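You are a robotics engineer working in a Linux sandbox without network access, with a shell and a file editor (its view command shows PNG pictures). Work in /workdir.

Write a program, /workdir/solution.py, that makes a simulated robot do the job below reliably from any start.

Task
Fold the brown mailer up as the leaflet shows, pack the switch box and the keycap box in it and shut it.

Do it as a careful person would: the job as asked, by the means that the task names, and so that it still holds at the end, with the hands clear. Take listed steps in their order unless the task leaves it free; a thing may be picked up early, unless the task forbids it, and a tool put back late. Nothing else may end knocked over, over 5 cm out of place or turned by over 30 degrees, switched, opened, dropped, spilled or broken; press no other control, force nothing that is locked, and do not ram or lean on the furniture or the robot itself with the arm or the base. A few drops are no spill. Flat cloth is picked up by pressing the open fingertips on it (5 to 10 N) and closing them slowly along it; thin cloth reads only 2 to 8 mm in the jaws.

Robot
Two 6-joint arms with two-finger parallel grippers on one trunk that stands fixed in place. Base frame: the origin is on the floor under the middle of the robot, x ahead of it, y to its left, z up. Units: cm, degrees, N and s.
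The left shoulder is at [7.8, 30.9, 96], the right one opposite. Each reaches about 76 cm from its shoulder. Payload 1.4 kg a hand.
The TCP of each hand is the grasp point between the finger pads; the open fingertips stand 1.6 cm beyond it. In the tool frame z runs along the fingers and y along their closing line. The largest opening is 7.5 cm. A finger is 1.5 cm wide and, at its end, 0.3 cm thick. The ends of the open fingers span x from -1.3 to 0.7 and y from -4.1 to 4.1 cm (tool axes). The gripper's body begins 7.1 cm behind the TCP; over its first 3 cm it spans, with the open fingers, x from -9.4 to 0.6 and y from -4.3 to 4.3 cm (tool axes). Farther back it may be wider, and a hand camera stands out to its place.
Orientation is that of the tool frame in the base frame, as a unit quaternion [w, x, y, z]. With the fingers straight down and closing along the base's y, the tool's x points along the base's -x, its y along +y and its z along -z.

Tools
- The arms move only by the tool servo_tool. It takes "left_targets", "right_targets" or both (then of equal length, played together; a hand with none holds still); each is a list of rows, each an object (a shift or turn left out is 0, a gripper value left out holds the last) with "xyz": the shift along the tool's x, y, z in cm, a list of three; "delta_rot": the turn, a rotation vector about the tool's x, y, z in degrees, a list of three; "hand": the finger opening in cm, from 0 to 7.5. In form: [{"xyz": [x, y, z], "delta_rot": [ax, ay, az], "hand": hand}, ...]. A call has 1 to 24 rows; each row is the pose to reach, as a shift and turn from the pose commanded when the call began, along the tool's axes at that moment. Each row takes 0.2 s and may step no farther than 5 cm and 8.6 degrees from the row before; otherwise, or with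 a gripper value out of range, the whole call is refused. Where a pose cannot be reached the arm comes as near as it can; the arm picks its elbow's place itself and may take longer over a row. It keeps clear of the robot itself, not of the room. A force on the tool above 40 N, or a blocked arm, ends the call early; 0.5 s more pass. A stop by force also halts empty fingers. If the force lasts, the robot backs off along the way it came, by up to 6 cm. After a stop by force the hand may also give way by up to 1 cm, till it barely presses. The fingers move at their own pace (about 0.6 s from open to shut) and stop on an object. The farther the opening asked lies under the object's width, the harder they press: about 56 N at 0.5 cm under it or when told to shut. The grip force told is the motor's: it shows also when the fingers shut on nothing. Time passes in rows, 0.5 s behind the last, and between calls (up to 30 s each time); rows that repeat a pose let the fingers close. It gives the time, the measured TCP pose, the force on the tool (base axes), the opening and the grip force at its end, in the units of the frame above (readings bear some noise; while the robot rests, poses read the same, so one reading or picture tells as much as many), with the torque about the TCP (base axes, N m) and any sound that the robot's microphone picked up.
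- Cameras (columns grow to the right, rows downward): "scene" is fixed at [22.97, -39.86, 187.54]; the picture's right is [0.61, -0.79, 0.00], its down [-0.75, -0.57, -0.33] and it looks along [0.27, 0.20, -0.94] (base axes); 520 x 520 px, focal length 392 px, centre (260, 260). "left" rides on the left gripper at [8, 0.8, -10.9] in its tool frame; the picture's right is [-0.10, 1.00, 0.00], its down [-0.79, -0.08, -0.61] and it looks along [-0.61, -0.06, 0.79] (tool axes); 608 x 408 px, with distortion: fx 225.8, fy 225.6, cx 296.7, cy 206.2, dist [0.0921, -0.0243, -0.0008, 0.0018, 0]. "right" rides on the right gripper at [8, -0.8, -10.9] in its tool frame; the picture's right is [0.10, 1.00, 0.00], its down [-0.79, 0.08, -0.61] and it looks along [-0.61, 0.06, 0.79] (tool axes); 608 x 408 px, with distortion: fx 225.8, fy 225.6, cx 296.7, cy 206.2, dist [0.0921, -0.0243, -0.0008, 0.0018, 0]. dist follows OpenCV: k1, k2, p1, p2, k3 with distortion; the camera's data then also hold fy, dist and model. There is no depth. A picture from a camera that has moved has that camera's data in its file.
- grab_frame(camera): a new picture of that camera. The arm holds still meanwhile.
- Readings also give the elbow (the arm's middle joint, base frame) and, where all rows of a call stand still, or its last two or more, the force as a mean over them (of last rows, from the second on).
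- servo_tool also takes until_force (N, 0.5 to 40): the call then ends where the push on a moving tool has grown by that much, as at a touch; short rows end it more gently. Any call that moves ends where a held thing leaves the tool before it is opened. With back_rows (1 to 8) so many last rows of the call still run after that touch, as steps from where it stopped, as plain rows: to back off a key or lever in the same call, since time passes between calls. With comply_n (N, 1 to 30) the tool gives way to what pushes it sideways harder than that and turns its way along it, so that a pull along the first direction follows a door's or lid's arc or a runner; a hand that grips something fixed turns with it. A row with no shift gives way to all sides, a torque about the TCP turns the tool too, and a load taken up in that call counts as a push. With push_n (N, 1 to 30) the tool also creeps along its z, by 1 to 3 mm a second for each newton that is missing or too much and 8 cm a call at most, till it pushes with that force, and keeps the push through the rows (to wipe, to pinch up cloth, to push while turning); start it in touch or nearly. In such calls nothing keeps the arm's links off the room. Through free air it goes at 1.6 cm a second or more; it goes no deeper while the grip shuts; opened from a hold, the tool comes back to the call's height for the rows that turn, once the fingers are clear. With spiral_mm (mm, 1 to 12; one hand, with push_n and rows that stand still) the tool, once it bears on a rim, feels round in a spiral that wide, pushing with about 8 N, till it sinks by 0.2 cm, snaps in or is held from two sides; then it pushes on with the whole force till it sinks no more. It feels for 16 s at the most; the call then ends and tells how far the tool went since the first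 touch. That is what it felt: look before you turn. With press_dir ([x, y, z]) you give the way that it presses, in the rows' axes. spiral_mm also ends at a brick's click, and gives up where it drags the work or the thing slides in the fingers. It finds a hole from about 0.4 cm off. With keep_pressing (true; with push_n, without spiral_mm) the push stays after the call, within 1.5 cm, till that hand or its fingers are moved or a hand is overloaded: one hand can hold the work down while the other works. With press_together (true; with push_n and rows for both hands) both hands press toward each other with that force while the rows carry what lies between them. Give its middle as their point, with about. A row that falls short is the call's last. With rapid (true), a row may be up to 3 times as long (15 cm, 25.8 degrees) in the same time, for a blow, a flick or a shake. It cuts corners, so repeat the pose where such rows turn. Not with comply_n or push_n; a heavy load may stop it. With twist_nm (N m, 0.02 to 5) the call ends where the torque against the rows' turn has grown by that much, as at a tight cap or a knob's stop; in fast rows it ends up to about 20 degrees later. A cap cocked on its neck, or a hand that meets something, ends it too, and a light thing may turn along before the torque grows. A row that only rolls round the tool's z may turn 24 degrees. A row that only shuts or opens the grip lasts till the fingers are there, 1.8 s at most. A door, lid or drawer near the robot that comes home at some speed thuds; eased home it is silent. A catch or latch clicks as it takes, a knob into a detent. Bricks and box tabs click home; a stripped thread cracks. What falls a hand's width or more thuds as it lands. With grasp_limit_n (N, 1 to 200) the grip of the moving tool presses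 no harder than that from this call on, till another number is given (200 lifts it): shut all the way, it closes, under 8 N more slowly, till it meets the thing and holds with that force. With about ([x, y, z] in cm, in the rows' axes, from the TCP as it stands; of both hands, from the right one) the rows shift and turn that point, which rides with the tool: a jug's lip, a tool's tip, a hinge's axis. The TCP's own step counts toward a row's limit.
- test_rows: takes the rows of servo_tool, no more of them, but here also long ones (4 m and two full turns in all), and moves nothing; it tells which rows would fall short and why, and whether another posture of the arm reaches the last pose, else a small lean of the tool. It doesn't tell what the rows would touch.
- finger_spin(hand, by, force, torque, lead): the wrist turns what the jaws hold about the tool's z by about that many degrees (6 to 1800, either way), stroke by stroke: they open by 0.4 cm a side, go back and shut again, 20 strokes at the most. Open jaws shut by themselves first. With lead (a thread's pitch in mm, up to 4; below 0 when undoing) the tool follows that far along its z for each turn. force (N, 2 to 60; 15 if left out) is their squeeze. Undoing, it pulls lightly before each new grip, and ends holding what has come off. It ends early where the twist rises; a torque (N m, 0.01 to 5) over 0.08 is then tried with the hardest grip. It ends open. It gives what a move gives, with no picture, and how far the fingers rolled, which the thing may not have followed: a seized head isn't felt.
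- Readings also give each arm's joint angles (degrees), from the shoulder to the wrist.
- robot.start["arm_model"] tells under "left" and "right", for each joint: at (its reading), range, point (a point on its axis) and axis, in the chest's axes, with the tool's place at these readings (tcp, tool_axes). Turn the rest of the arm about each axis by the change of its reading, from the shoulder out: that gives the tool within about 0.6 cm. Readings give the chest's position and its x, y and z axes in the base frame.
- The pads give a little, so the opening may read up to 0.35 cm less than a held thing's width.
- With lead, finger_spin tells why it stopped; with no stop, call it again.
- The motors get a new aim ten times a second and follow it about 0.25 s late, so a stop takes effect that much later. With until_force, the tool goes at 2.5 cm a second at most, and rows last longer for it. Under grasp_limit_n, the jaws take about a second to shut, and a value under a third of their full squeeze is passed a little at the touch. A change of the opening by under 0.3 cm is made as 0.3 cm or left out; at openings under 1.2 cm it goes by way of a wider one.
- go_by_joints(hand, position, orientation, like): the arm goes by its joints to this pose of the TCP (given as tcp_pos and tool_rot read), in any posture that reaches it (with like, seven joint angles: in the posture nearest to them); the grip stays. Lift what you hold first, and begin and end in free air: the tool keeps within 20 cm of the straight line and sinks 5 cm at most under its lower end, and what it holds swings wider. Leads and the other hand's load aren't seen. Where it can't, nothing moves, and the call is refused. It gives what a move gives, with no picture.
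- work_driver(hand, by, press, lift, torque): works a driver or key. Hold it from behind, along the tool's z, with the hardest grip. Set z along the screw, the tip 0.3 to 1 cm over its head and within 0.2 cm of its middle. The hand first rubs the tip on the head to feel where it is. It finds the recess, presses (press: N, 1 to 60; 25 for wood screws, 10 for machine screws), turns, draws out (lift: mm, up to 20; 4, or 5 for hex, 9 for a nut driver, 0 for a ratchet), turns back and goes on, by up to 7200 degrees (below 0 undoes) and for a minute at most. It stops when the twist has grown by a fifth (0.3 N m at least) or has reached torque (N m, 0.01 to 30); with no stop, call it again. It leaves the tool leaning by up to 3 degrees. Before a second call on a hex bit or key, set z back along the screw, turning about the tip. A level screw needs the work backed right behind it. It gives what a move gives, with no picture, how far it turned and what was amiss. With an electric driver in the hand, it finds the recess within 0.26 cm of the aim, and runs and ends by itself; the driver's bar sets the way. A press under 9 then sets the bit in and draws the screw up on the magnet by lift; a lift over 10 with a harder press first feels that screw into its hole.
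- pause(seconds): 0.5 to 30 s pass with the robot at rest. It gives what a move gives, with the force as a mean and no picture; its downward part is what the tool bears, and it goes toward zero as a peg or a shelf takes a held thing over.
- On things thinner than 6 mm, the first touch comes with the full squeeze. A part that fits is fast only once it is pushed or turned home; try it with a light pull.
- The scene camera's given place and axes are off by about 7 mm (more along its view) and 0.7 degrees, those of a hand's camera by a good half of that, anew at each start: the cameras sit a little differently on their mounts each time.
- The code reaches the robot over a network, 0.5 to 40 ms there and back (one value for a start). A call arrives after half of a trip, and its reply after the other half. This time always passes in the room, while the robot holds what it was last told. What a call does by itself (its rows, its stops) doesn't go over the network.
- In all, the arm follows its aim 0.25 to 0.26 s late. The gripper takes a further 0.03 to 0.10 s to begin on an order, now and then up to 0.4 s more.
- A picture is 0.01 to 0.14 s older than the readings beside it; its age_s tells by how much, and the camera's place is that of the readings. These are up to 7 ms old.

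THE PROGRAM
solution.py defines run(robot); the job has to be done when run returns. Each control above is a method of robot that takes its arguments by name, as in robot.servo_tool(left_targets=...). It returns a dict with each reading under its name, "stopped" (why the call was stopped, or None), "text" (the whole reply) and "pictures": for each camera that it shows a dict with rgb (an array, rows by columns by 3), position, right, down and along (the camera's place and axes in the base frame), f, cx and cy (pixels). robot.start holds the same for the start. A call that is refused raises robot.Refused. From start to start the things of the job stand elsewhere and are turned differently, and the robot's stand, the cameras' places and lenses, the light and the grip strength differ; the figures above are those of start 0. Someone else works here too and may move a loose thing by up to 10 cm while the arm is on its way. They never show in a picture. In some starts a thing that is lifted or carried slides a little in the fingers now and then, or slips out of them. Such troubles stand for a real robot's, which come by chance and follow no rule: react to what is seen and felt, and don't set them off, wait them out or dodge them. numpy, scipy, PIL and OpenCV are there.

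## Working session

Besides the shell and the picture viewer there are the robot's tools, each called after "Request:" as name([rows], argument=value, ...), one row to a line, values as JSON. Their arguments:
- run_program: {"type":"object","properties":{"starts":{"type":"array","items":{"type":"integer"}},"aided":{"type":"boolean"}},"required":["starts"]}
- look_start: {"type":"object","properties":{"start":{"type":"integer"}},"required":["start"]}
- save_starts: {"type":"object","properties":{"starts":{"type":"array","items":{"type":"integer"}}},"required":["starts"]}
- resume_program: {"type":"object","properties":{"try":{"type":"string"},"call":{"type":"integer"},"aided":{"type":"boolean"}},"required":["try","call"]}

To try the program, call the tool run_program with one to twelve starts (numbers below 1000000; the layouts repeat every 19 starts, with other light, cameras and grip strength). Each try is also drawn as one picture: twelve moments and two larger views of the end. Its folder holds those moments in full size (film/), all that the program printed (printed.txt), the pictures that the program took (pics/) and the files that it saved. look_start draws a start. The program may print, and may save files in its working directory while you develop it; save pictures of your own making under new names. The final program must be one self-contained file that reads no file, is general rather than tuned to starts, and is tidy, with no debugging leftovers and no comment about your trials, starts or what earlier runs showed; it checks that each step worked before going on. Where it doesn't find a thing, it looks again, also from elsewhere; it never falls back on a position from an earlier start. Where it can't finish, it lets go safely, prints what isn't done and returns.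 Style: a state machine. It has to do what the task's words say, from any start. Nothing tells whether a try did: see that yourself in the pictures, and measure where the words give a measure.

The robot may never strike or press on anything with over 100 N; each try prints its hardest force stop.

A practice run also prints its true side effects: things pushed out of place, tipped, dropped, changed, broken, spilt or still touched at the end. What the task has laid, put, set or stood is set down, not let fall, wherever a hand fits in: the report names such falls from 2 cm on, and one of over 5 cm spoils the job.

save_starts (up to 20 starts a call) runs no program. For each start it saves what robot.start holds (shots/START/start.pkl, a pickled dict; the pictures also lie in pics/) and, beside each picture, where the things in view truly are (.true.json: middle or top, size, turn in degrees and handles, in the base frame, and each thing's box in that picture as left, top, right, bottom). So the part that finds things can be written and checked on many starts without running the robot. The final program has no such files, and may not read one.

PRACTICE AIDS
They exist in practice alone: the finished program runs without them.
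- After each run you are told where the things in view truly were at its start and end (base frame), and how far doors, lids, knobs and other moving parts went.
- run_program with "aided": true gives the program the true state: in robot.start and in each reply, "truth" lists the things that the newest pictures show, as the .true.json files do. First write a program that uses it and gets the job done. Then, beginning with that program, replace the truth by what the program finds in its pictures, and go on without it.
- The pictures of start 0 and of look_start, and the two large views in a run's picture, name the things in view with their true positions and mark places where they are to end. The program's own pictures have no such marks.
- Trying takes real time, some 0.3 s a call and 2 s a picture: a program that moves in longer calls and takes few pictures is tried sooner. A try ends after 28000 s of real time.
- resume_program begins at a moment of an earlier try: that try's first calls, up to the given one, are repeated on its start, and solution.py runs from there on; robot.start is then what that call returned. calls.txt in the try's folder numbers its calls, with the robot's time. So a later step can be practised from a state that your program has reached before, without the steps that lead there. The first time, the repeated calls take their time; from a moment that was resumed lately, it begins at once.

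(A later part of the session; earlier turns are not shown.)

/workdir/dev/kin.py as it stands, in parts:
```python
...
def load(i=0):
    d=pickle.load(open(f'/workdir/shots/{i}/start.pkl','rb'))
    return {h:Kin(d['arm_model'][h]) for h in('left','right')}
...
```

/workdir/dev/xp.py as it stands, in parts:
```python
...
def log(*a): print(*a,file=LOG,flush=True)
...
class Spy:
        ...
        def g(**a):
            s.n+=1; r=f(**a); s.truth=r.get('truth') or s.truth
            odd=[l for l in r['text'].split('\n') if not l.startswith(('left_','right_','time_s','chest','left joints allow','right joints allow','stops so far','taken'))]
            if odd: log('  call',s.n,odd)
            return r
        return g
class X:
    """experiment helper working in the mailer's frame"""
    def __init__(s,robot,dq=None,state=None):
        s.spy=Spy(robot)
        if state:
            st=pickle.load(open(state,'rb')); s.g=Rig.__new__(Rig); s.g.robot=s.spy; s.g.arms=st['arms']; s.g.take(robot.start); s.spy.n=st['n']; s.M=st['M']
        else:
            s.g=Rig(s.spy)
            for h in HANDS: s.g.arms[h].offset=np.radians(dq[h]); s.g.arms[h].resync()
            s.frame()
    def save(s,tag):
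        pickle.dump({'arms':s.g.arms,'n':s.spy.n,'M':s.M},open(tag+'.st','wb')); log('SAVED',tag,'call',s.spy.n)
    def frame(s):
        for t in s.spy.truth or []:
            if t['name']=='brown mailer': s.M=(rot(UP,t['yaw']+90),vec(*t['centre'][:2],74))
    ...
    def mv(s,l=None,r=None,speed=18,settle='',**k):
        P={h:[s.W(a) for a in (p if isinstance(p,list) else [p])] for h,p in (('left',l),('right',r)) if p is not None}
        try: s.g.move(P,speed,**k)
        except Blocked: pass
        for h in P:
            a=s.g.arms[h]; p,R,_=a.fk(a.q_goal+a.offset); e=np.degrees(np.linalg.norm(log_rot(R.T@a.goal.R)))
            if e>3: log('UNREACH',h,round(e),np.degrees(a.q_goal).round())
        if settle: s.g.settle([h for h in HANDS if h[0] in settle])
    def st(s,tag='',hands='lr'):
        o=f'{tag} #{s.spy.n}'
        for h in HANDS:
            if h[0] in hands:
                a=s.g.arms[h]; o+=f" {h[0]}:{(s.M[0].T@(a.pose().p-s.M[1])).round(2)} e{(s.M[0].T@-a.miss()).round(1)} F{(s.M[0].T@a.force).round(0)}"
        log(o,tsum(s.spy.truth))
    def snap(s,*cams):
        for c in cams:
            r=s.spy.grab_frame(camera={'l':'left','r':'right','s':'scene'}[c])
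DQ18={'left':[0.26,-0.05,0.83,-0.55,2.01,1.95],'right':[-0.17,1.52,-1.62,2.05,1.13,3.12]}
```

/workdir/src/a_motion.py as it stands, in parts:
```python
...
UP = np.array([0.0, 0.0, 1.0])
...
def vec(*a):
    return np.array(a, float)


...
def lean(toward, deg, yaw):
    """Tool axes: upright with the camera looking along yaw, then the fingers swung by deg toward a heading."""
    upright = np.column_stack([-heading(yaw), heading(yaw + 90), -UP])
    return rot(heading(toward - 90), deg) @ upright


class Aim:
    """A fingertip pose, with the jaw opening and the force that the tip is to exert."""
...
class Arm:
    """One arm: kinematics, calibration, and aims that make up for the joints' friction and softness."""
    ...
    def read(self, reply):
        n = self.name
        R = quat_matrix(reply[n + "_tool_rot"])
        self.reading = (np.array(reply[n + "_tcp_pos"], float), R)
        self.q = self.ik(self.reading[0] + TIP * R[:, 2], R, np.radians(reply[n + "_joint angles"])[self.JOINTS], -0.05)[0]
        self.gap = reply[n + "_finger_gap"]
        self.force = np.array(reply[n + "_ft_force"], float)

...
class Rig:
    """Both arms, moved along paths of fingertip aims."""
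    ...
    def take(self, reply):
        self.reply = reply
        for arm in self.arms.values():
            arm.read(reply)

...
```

View /workdir/tmp/a.png

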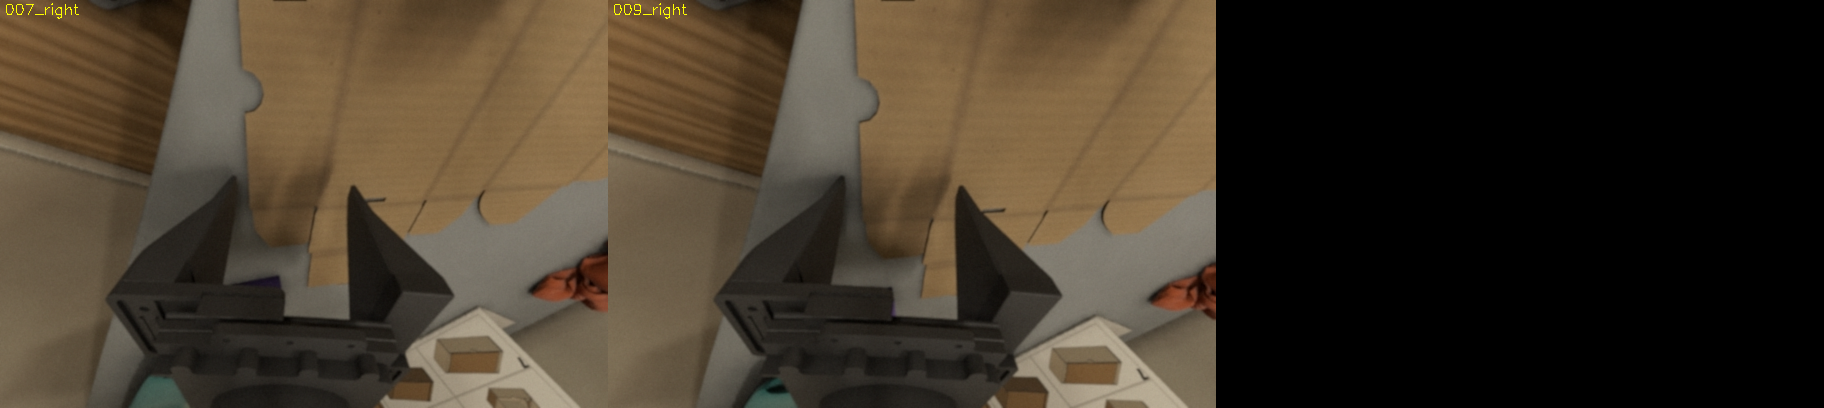

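```bash
cd /workdir; python3 - <<'E'
s=open('dev/xp.py').read()
s=s.replace("pickle.dump({'arms':s.g.arms,'n':s.spy.n,'M':s.M},open(tag+'.st','wb'))","pickle.dump({'arms':{h:dict(vars(a),goal=vars(a.goal)) for h,a in s.g.arms.items()},'n':s.spy.n,'M':s.M},open(tag+'.st','wb'))")
s=s.replace("st=pickle.load(open(state,'rb')); s.g=Rig.__new__(Rig); s.g.robot=s.spy; s.g.arms=st['arms']; s.g.take(robot.start);","st=pickle.loads(state); s.g=Rig.__new__(Rig); s.g.robot=s.spy; s.g.arms={h:mkarm(d) for h,d in st['arms'].items()}; s.g.reply=robot.start;")
s=s.replace("class X:","def mkarm(d):\n    a=Arm.__new__(Arm); a.__dict__.update(d); a.goal=Aim(**d['goal']); return a\nclass X:")
open('dev/xp.py','w').write(s)
E
cat > dev/mk <<'E'
#!/bin/bash
# mk exp [statefile]
cd /workdir; cat src/a_motion.py dev/xp.py > solution.py
if [ -n "$2" ]; then python3 -c "print('STATE=',open('$2','rb').read())" >> solution.py; fi
cat dev/$1.py >> solution.py;  python3 dev/mock.py 18 && grep -E "UNREACH" tmp/mock/log.txt | head
E
dev/mk e1
```

```text
(no output)
```

Request:
run_program(starts=[18], aided=true)

```text
start 18: the program ran to its end; ended at 16 s after 18 calls; force stops 0; side effects: mailer is still touched; picture: runs/010_start18/film.png
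truly, at the start (base frame, cm): brown mailer middle [46.7, -5.1, 74.1], turned -65.0 degrees; switch box middle [43.2, 23.0, 74.8], turned 169.0 degrees; brown mailer inside top [47.1, -4.9, 74.3], turned -65.0 degrees; keycap box middle [44.4, -28.8, 74.8], turned -149.0 degrees; screen spray middle [44.0, 45.6, 79.5], turned -90.0 degrees; air blower middle [43.5, 52.3, 79.8], turned -90.0 degrees; red lens brush middle [43.0, 58.8, 78.8], turned -90.0 degrees; putty pot middle [52.5, 48.3, 76.9], turned -90.0 degrees; folded teal t-shirt middle [56.4, -52.6, 76.9], turned -89.0 degrees; lens fluid bottle middle [53.0, 55.3, 77.4], turned -90.0 degrees; folded black t-shirt middle [58.1, -52.1, 74.9], turned -91.0 degrees; cleaning caddy middle [53.3, 52.8, 75.2], turned -90.0 degrees; brown mailer left inner wall middle [39.2, 11.3, 74.1], turned to -0.0 degrees (shut 90.0, open 0.0); brown mailer left wall top middle [40.5, 8.5, 74.1], turned to -0.0 degrees (shut 90.0, open 0.0); brown mailer right front ear middle [44.1, -18.2, 74.1], turned to -0.0 degrees (shut 90.0, open 0.0)
truly, at the end (base frame, cm): brown mailer middle [47.2, -5.0, 74.1], turned -63.0 degrees; switch box middle [43.2, 23.0, 74.8], turned 169.0 degrees; brown mailer inside top [47.6, -4.8, 74.3], turned -63.0 degrees; keycap box middle [44.4, -28.8, 74.8], turned -149.0 degrees; brown mailer left outer wall middle [41.8, 5.5, 74.2], turned to 0.0 degrees (shut 90.0, open 0.0); brown mailer left back ear middle [49.3, 8.2, 74.2], turned to 0.0 degrees (shut 90.0, open 0.0); brown mailer left wall top middle [40.3, 8.3, 74.2], turned to -0.0 degrees (shut 90.0, open 0.0); brown mailer front wall middle [40.1, -8.7, 74.2], turned to 1.3 degrees (shut 90.0, open 0.0); brown mailer right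 front ear middle [45.1, -18.1, 74.2], turned to 0.0 degrees (shut 90.0, open 0.0); brown mailer back wall middle [54.4, -1.2, 74.1], turned to 0.0 degrees (shut 90.0, open 0.0); brown mailer right outer wall middle [52.6, -15.4, 74.2], turned to 0.0 degrees (shut 90.0, open 0.0); brown mailer left front ear middle [35.2, 0.9, 74.2], turned to 0.0 degrees (shut 90.0, open 0.0); brown mailer left inner wall middle [38.9, 11.1, 74.2], turned to -0.0 degrees (shut 90.0, open 0.0); brown mailer right wall top middle [54.1, -18.3, 74.2], turned to -0.0 degrees (shut 90.0, open 0.0); brown mailer right back ear middle [59.2, -10.9, 74.2], turned to 0.0 degrees (shut 90.0, open 0.0); brown mailer right inner wall middle [55.6, -21.1, 74.2], turned to -0.0 degrees (shut 90.0, open 0.0)
truly, parts that move: brown mailer left inner wall turns from 90 (shut) to 0 (open) degrees: -0 at the start, -0 to -0 on the way, -0 at the end; brown mailer left wall top turns from 90 (shut) to 0 (open) degrees: -0 at the start, -0 to -0 on the way, -0 at the end; brown mailer right front ear turns from 90 (shut) to 0 (open) degrees: -0 at the start, -0 to -0 on the way, 0 at the end; brown mailer left outer wall turns from 90 (shut) to 0 (open) degrees: -0 at the start, -0 to -0 on the way, 0 at the end; brown mailer front wall turns from 90 (shut) to 0 (open) degrees: 0 at the start, 0 to 1.5 on the way, 1.3 at the end; brown mailer right outer wall turns from 90 (shut) to 0 (open) degrees: -0 at the start, -0 to -0 on the way, 0 at the end; brown mailer right wall top turns from 90 (shut) to 0 (open) degrees: -0 at the start, -0 to -0 on the way, -0 at the end; brown mailer left front ear turns from 90 (shut) to 0 (open) degrees: -0 at the start, -0 to -0 on the way, 0 at the end
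```

```bash
cd /workdir; dev/see 4 2
```

```text
a #3 l:[0.98 5.96 1.43] e[-0.  -0.  -0.1] F[-2.  4.  1.] r:[-7.99 -5.    2.19] e[ 0.  -0.  -0.1] F[ 0. -1.  0.] M46.7,-5.1,74.1 25 t0 
b #5 l:[0.89 5.97 0.31] e[-0.1 -0.  -0.2] F[ 1.  1. 13.] r:[-8.41 -4.93  0.66] e[-0.4  0.1 -0.2] F[-4. -1.  6.] M46.7,-5.1,74.1 25 t0 
SAVED a call 6
c #7 r:[-7.31 -4.98  0.77] e[-0.1  0.  -0. ] F[-4. -1.  3.] M46.8,-5.1,74.1 25 t0 
c #8 r:[-7.25 -4.97  0.76] e[-0.  0. -0.] F[-8.  0.  1.] M46.8,-5.1,74.1 25 t0 
c #10 r:[-6.86 -5.21  0.83] e[ 0.4 -0.2  0.1] F[-8. -1.  2.] M47.0,-5.0,74.1 26 t0 
d #11 r:[-6.64 -5.28  1.12] e[ 0.6 -0.3  0.1] F[-1. -2. -5.] M47.1,-5.0,74.1 27 t0 F=2 
d #12 r:[-3.73 -5.54  3.07] e[ 3.5 -0.5  1.8] F[-0. -1. -2.] M47.2,-5.0,74.1 27 t0 F=1 
d #14 r:[-3.   -5.46  3.74] e[ 4.2 -0.5  2. ] F[-1. -1. -1.] M47.2,-5.0,74.1 27 t0 F=1 
d #16 r:[-2.82 -5.45  4.21] e[ 4.4 -0.5  1.9] F[-0. -1. -2.] M47.2,-5.0,74.1 27 t0 F=1 
d #17 r:[-2.8  -5.45  4.76] e[ 4.4 -0.4  2. ] F[ 1. -1. -2.] M47.2,-5.0,74.1 27 t0 F=1 
 #18 l:[1.07 5.99 0.26] e[ 0.1 -0.  -0.2] F[ 0.  2. 13.] r:[-2.8  -5.45  4.76] e[ 4.4 -0.4  2. ] F[ 1. -1. -2.] M47.2,-5.0,74.1 27 t0 F=1 
```

View /workdir/tmp/a.png

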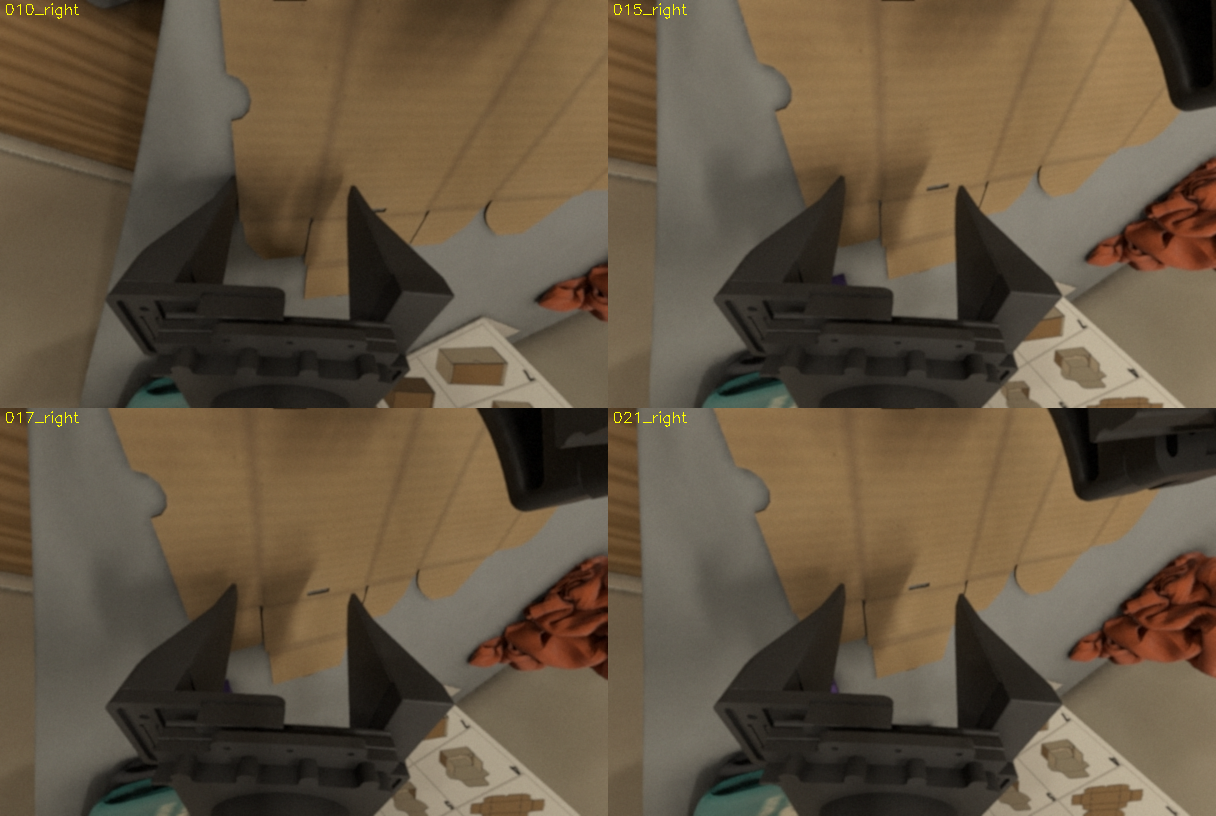

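```bash
cd /workdir; cat > dev/e1.py <<'E'
def run(robot):
    x=X(robot,DQ18)
    RL=lean(-80,38,-80)
    x.mv(l=Aim((0,20,12),RL,0),r=Aim(vec(-12,-8,12),lean(0,12,-90),7.5))
    x.mv(l=Aim((3,3,1.5),RL,0),settle='l')
    x.mv(l=[Aim((3,3,.5),RL),Aim((3,3,.5),RL,None,(0,0,-12))],speed=2)
    for ln,N,sp,g in [(5,5,1,7.5),(5,5,6,7.5),(12,8,3,7.5),(25,5,3,7.5),(3,5,3,0),(40,5,3,7.5),(12,2.5,3,7.5)]:
        x.frame(); log('VAR',ln,N,sp,g)
        RR=lean(0,ln,-90); o=(g/2+.3)*RR[:,1]*np.sign(RR[0,1])   # from the heel to the middle
        P=lambda u,z,f=(0,0,0),gr=None: Aim(vec(u,-4,z)+o,RR,gr,f)
        x.mv(r=P(-12,3,gr=g)); x.mv(r=P(-11.7,1),settle='r'); x.snap('r')
        x.mv(r=[P(-11.7,0),P(-11.7,0,(0,0,-1.5))],speed=2)
        x.mv(r=[P(-11.2,0,(1,0,-1.5)),P(-11.2,0,(N,0,-1.5))],speed=1); x.st('c','r')
        x.mv(r=[P(-11.2,0,(N,0,0)),P(-11.2,.6,(N,0,.5))],speed=sp); x.st('d','r')
        x.mv(r=[P(-11.2,1.5,(N*.5,0,.5))],speed=sp); x.st('d','r')
        x.mv(r=[P(-12.5,1.5),P(-13,6)],speed=6); x.st('e','r')
        x.mv(r=[P(-10,6),P(-10,1)]); x.mv(r=[P(-10,.3),P(-10,.3,(0,0,-3))],speed=2); x.mv(r=P(-10,3))
    x.st()
E
dev/mk e1
```

```text
(no output)
```

Request:
run_program(starts=[18], aided=true)

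```text
start 18: the program ran to its end; ended at 103 s after 96 calls; force stops 0; side effects: mailer is still touched; picture: runs/011_start18/film.png
truly, at the start (base frame, cm): brown mailer middle [46.7, -5.1, 74.1], turned -65.0 degrees; switch box middle [43.2, 23.0, 74.8], turned 169.0 degrees; brown mailer inside top [47.1, -4.9, 74.3], turned -65.0 degrees; keycap box middle [44.4, -28.8, 74.8], turned -149.0 degrees; screen spray middle [44.0, 45.6, 79.5], turned -90.0 degrees; air blower middle [43.5, 52.3, 79.8], turned -90.0 degrees; red lens brush middle [43.0, 58.8, 78.8], turned -90.0 degrees; putty pot middle [52.5, 48.3, 76.9], turned -90.0 degrees; folded teal t-shirt middle [56.4, -52.6, 76.9], turned -89.0 degrees; lens fluid bottle middle [53.0, 55.3, 77.4], turned -90.0 degrees; folded black t-shirt middle [58.1, -52.1, 74.9], turned -91.0 degrees; cleaning caddy middle [53.3, 52.8, 75.2], turned -90.0 degrees; brown mailer left inner wall middle [39.2, 11.3, 74.1], turned to -0.0 degrees (shut 90.0, open 0.0); brown mailer left wall top middle [40.5, 8.5, 74.1], turned to -0.0 degrees (shut 90.0, open 0.0); brown mailer right front ear middle [44.1, -18.2, 74.1], turned to -0.0 degrees (shut 90.0, open 0.0)
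truly, at the end (base frame, cm): brown mailer middle [48.4, -4.8, 74.1], turned -56.0 degrees; switch box middle [43.2, 23.0, 74.8], turned 169.0 degrees; brown mailer inside top [48.7, -4.5, 74.3], turned -56.0 degrees; keycap box middle [44.4, -28.8, 74.8], turned -149.0 degrees; brown mailer front wall middle [41.7, -9.3, 74.2], turned to -0.0 degrees (shut 90.0, open 0.0); brown mailer back wall middle [55.1, -0.3, 74.2], turned to 0.1 degrees (shut 90.0, open 0.0); brown mailer right front ear middle [47.8, -18.1, 74.2], turned to 0.0 degrees (shut 90.0, open 0.0); brown mailer left outer wall middle [41.8, 5.0, 74.2], turned to 0.2 degrees (shut 90.0, open 0.0); brown mailer left back ear middle [48.9, 8.6, 74.2], turned to 0.1 degrees (shut 90.0, open 0.0); brown mailer right outer wall middle [55.0, -14.5, 74.2], turned to 0.1 degrees (shut 90.0, open 0.0); brown mailer left wall top middle [40.0, 7.7, 74.2], turned to -0.0 degrees (shut 90.0, open 0.0); brown mailer left front ear middle [35.8, -0.3, 74.2], turned to 0.0 degrees (shut 90.0, open 0.0); brown mailer right wall top middle [56.8, -17.2, 74.2], turned to -0.0 degrees (shut 90.0, open 0.0); brown mailer lid middle [61.6, 4.1, 74.2], turned to -0.1 degrees (shut 90.0, open 0.0); brown mailer left lid wing middle [56.1, 12.3, 74.2], turned to 0.0 degrees (shut 90.0, open 0.0); brown mailer left inner wall middle [38.3, 10.3, 74.2], turned to -0.0 degrees (shut 90.0, open 0.0)
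truly, parts that move: brown mailer left inner wall turns from 90 (shut) to 0 (open) degrees: -0 at the start, -0 to -0 on the way, -0 at the end; brown mailer left wall top turns from 90 (shut) to 0 (open) degrees: -0 at the start, -0 to -0 on the way, -0 at the end; brown mailer right front ear turns from 90 (shut) to 0 (open) degrees: -0 at the start, -0 to -0 on the way, 0 at the end; brown mailer front wall turns from 90 (shut) to 0 (open) degrees: 0 at the start, 0 to 5 on the way, -0 at the end; brown mailer left outer wall turns from 90 (shut) to 0 (open) degrees: -0 at the start, -0 to 0.3 on the way, 0.2 at the end; brown mailer left front ear turns from 90 (shut) to 0 (open) degrees: -0 at the start, -0 to -0 on the way, 0 at the end; brown mailer right outer wall turns from 90 (shut) to 0 (open) degrees: -0 at the start, -0 to 0.1 on the way, 0.1 at the end; brown mailer left back ear turns from 90 (shut) to 0 (open) degrees: 0 at the start, 0 to 0.1 on the way, 0.1 at the end
```

```bash
cd /workdir; dev/see 4 2
```

```text
VAR 5 5 1 7.5
c #12 r:[-7.09 -4.41  0.24] e[ 0.1 -0.4 -0.1] F[-5.  0.  2.] M46.8,-5.1,74.1 25 t0 
d #13 r:[-6.54 -4.76  0.91] e[ 0.6 -0.8 -0. ] F[-6. -0. -3.] M47.1,-5.1,74.2 27 t0 F=5 
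d #14 r:[-4.34 -4.65  3.08] e[ 2.8 -0.7  1.2] F[ 3. -1. -2.] M47.2,-5.1,74.1 27 t0 
e #15 r:[-8.7  -4.47  6.45] e[ 0.3 -0.5  0.1] F[ 1.  0. -2.] M47.2,-5.1,74.1 27 t0 
VAR 5 5 6 7.5
c #26 r:[-7.14 -4.13  0.19] e[ 0.  -0.1 -0.2] F[-8. -0.  1.] M47.2,-5.1,74.1 27 t0 
d #27 r:[-6.71 -4.39  0.89] e[ 0.5 -0.4 -0.1] F[-3. -2. -5.] M47.4,-5.0,74.1 29 t0 F=5 
d #28 r:[-4.87 -4.31  3.18] e[ 2.3 -0.3  1.3] F[-5.  1.  1.] M47.5,-5.0,74.1 29 t0 
e #29 r:[-8.72 -4.15  6.57] e[ 0.2 -0.1  0.2] F[-0. -0. -3.] M47.5,-5.0,74.1 29 t0 
VAR 12 8 3 7.5
c #39 r:[-6.56 -4.7   0.92] e[ 0.7 -0.7  0.1] F[-7.  0.  0.] M47.9,-4.9,74.1 31 t0 
d #40 r:[-1.1  -5.33  4.77] e[ 6.1 -1.3  3.3] F[ 3. -2. -2.] M48.2,-4.8,74.1 33 t0 F=1 
d #41 r:[-3.18 -4.7   4.24] e[ 4.1 -0.7  1.9] F[ 4. -1. -3.] M48.2,-4.8,74.1 33 t0 F=1 
e #42 r:[-8.81 -4.28  7.02] e[ 0.2 -0.3  0.2] F[ 0. -0. -4.] M48.2,-4.8,74.1 33 t0 F=1 
VAR 25 5 3 7.5
c #53 r:[-7.4  -4.1   1.76] e[ 0.1 -0.1  0.1] F[-6.  1.  1.] M48.3,-4.8,74.1 33 t0 
d #54 r:[-4.72 -4.82  4.39] e[ 2.8 -0.8  2.1] F[ 0. -0. -3.] M48.3,-4.8,74.1 33 t0 
d #55 r:[-5.08 -4.55  5.01] e[ 2.5 -0.6  1.8] F[ 4. -2. -3.] M48.3,-4.8,74.1 33 t0 
e #56 r:[-9.44 -4.08  7.82] e[-0.1 -0.1  0.1] F[ 0.  1. -2.] M48.3,-4.8,74.1 33 t0 
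VAR 3 5 3 0
c #64 r:[-11.    -4.12  -0.03] e[-0.1 -0.1 -0. ] F[-5.  0.  1.] M48.3,-4.8,74.1 34 t0 
d #65 r:[-10.34  -4.28   0.72] e[ 0.6 -0.3  0.1] F[ 1. -1. -6.] M48.4,-4.8,74.1 34 t0 F=1 
d #66 r:[-8.58 -4.56  2.5 ] e[ 2.3 -0.6  1. ] F[ 5. -1. -3.] M48.4,-4.8,74.1 34 t0 F=1 
e #67 r:[-12.87  -4.07   6.22] e[-0.2 -0.1  0.2] F[-1.  0. -2.] M48.4,-4.8,74.1 34 t0 F=1 
VAR 40 5 3 7.5
c #78 r:[-6.3  -4.62  4.01] e[ 1.8 -0.6  1.4] F[-3.  0.  2.] M48.4,-4.8,74.1 34 t0 
d #79 r:[-5.19 -4.94  5.84] e[ 2.9 -0.9  2.6] F[ 1. -1. -4.] M48.4,-4.8,74.1 34 t0 
d #80 r:[-5.9  -4.61  6.11] e[ 2.2 -0.6  2. ] F[ 2. -1. -4.] M48.4,-4.8,74.1 34 t0 
e #81 r:[-9.85 -4.01  8.84] e[ 0.  -0.   0.2] F[-0.  1. -5.] M48.4,-4.8,74.1 34 t0 
VAR 12 2.5 3 7.5
c #90 r:[-7.29 -4.04  0.69] e[-0.1 -0.  -0.1] F[-6.  1.  2.] M48.4,-4.8,74.1 34 t0 
d #91 r:[-7.22 -4.04  1.02] e[ 0.  -0.  -0.4] F[-3.  1. -4.] M48.4,-4.8,74.1 34 t0 F=2 
d #92 r:[-6.25 -4.29  2.81] e[ 1.  -0.3  0.5] F[-4. -0. -2.] M48.4,-4.8,74.1 34 t0 F=1 
e #93 r:[-9.08 -4.12  6.72] e[-0.  -0.1 -0.1] F[-1.  0. -2.] M48.4,-4.8,74.1 34 t0 F=1 
 #96 l:[2.52 3.32 0.19] e[ 0.7  0.1 -0.3] F[ 0.  2. 14.] r:[-6.34 -3.85  3.46] e[-0.3  0.1 -0.4] F[-2.  1. -1.] M48.4,-4.8,74.1 34 t0 
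```

```bash
cd /workdir; cat > dev/e1.py <<'E'
def run(robot):
    x=X(robot,DQ18)
    RL=lean(-75,40,-75)
    x.mv(l=Aim((0,20,12),RL,0),r=Aim(vec(-14,-8,12),lean(0,12,-90),7.5))
    H=vec(3.5,-2,.4)
    x.mv(l=Aim(H+UP,RL,0),settle='l')
    x.mv(l=[Aim(H,RL),Aim(H,RL,None,(0,0,-15))],speed=2)
    for ln,N,g in [(4,7,4)]:
        x.frame(); log('VAR',ln,N,g)
        RR=lean(0,ln,-90); o=(g/2+.3)*RR[:,1]*np.sign(RR[0,1])   # from the heel to the middle
        P=lambda u,z,f=(0,0,0),gr=None: Aim(vec(u,-3,z)+o,RR,gr,f)
        x.mv(r=P(-12,3,gr=g)); x.mv(r=P(-11.7,1),settle='r'); x.snap('r')
        x.mv(r=[P(-11.7,0),P(-11.7,0,(0,0,-1.5))],speed=2)
        x.mv(r=[P(-11.2,0,(1,0,-1.5)),P(-11.2,0,(N,0,-1.5))],l=Aim(H,RL,None,(-N/2,0,-15)),speed=1); x.st('c')
        for th in [0,3,6,9,12,16,20,25,30,40]:
            c,s=np.cos(np.radians(th)),np.sin(np.radians(th))
            x.mv(r=[P(-5.45-5.75*c,5.75*s,(N*c+s,0,-N*s+c*min(1,th/6)))],speed=2); x.st(f'd{th}','r')
            if th in(9,20,40): x.snap('r','l')
        x.mv(r=[P(-13,3.5),P(-13,6)],speed=6); x.st('e','r')
    x.st()
E
dev/mk e1
```

```text
(no output)
```

Request:
run_program(starts=[18], aided=true)

```text
start 18: the program ran to its end; ended at 29 s after 29 calls; force stops 0; side effects: mailer is still touched; picture: runs/012_start18/film.png
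truly, at the start (base frame, cm): brown mailer middle [46.7, -5.1, 74.1], turned -65.0 degrees; switch box middle [43.2, 23.0, 74.8], turned 169.0 degrees; brown mailer inside top [47.1, -4.9, 74.3], turned -65.0 degrees; keycap box middle [44.4, -28.8, 74.8], turned -149.0 degrees; screen spray middle [44.0, 45.6, 79.5], turned -90.0 degrees; air blower middle [43.5, 52.3, 79.8], turned -90.0 degrees; red lens brush middle [43.0, 58.8, 78.8], turned -90.0 degrees; putty pot middle [52.5, 48.3, 76.9], turned -90.0 degrees; folded teal t-shirt middle [56.4, -52.6, 76.9], turned -89.0 degrees; lens fluid bottle middle [53.0, 55.3, 77.4], turned -90.0 degrees; folded black t-shirt middle [58.1, -52.1, 74.9], turned -91.0 degrees; cleaning caddy middle [53.3, 52.8, 75.2], turned -90.0 degrees; brown mailer left inner wall middle [39.2, 11.3, 74.1], turned to -0.0 degrees (shut 90.0, open 0.0); brown mailer left wall top middle [40.5, 8.5, 74.1], turned to -0.0 degrees (shut 90.0, open 0.0); brown mailer right front ear middle [44.1, -18.2, 74.1], turned to -0.0 degrees (shut 90.0, open 0.0)
truly, at the end (base frame, cm): brown mailer middle [49.3, -3.9, 74.1], turned -63.0 degrees; switch box middle [43.2, 23.0, 74.8], turned 169.0 degrees; brown mailer inside top [49.6, -3.7, 74.3], turned -63.0 degrees; keycap box middle [44.4, -28.8, 74.8], turned -149.0 degrees; brown mailer back wall middle [56.5, -0.3, 74.2], turned to 0.0 degrees (shut 90.0, open 0.0); brown mailer front wall middle [42.1, -7.5, 74.2], turned to 1.3 degrees (shut 90.0, open 0.0); brown mailer right outer wall middle [54.5, -14.4, 74.2], turned to 0.0 degrees (shut 90.0, open 0.0); brown mailer right back ear middle [61.2, -10.0, 74.2], turned to 0.0 degrees (shut 90.0, open 0.0); brown mailer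 right front ear middle [47.0, -17.0, 74.2], turned to 0.0 degrees (shut 90.0, open 0.0); brown mailer left outer wall middle [44.0, 6.6, 74.2], turned to 0.0 degrees (shut 90.0, open 0.0); brown mailer right wall top middle [56.0, -17.3, 74.2], turned to -0.0 degrees (shut 90.0, open 0.0); brown mailer left back ear middle [51.6, 9.3, 74.2], turned to 0.0 degrees (shut 90.0, open 0.0); brown mailer lid middle [63.6, 3.2, 74.2], turned to -0.0 degrees (shut 90.0, open 0.0); brown mailer left front ear middle [37.4, 2.2, 74.2], turned to 0.0 degrees (shut 90.0, open 0.0); brown mailer left wall top middle [42.6, 9.5, 74.2], turned to -0.0 degrees (shut 90.0, open 0.0); brown mailer right inner wall middle [57.4, -20.1, 74.2], turned to -0.0 degrees (shut 90.0, open 0.0)
truly, parts that move: brown mailer left inner wall turns from 90 (shut) to 0 (open) degrees: -0 at the start, -0 to -0 on the way, -0 at the end; brown mailer left wall top turns from 90 (shut) to 0 (open) degrees: -0 at the start, -0 to -0 on the way, -0 at the end; brown mailer right front ear turns from 90 (shut) to 0 (open) degrees: -0 at the start, -0 to -0 on the way, 0 at the end; brown mailer left outer wall turns from 90 (shut) to 0 (open) degrees: -0 at the start, -0 to -0 on the way, 0 at the end; brown mailer front wall turns from 90 (shut) to 0 (open) degrees: 0 at the start, 0 to 1.3 on the way, 1.3 at the end; brown mailer left front ear turns from 90 (shut) to 0 (open) degrees: -0 at the start, -0 to -0 on the way, 0 at the end; brown mailer left back ear turns from 90 (shut) to 0 (open) degrees: 0 at the start, 0 to 0 on the way, 0 at the end; brown mailer right outer wall turns from 90 (shut) to 0 (open) degrees: -0 at the start, -0 to -0 on the way, 0 at the end
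```

```bash
cd /workdir; dev/see 6 3
```

```text
  call 4 ['stopped in row 11 (left hand): the arm was blocked (hand on something outside); the commanded pose is now the measured one']
VAR 4 7 4
  call 12 ['stopped in row 11 (left hand): the arm was blocked (hand on something outside); the commanded pose is now the measured one']
c #12 l:[ 3.65 -2.35  0.68] e[0. 0. 0.] F[1. 1. 2.] r:[-9.14 -3.08  0.09] e[0. 0. 0.] F[ 0. -0. -1.] M46.7,-5.2,74.1 25 t0 
d0 #13 r:[-3.2  -3.29  2.16] e[ 5.7 -0.3  2. ] F[ 2. -1. -2.] M49.3,-3.9,74.1 27 t0 F=1 
d3 #14 r:[-2.62 -3.35  2.69] e[ 6.3 -0.3  2.2] F[-0.  0. -2.] M49.3,-3.9,74.1 27 t0 F=1 
d6 #15 r:[-2.14 -3.37  3.37] e[ 6.7 -0.4  2.6] F[ 6.  1. -3.] M49.3,-3.9,74.1 27 t0 F=1 
d9 #16 r:[-2.08 -3.33  3.53] e[ 6.8 -0.3  2.5] F[ 1. -0. -3.] M49.3,-3.9,74.1 27 t0 F=1 
d12 #19 r:[-2.34 -3.36  3.51] e[ 6.4 -0.4  2.2] F[-1.  1. -2.] M49.3,-3.9,74.1 27 t0 F=1 
d16 #20 r:[-2.34 -3.31  3.9 ] e[ 6.3 -0.3  2.2] F[ 1.  0. -2.] M49.3,-3.9,74.1 27 t0 F=1 
d20 #21 r:[-2.47 -3.27  4.06] e[ 6.1 -0.3  1.9] F[-3. -1. -2.] M49.3,-3.9,74.1 27 t0 F=1 
d25 #24 r:[-2.57 -3.27  4.29] e[ 5.8 -0.3  1.7] F[ 1. -0. -3.] M49.3,-3.9,74.1 27 t0 F=1 
d30 #25 r:[-2.8  -3.33  4.49] e[ 5.3 -0.3  1.5] F[-4.  0. -1.] M49.3,-3.9,74.1 27 t0 F=1 
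d40 #26 r:[-3.12 -3.34  4.91] e[ 4.4 -0.3  1. ] F[-2. -1. -2.] M49.3,-3.9,74.1 27 t0 F=1 
e #29 r:[-10.43  -3.21   6.1 ] e[ 0.3 -0.2 -0.1] F[ 0.  1. -2.] M49.3,-3.9,74.1 27 t0 F=1 
 #29 l:[ 3.82 -2.25  0.7 ] e[0.2 0.1 0. ] F[-1.  1.  1.] r:[-10.43  -3.21   6.1 ] e[ 0.3 -0.2 -0.1] F[ 0.  1. -2.] M49.3,-3.9,74.1 27 t0 F=1 
```

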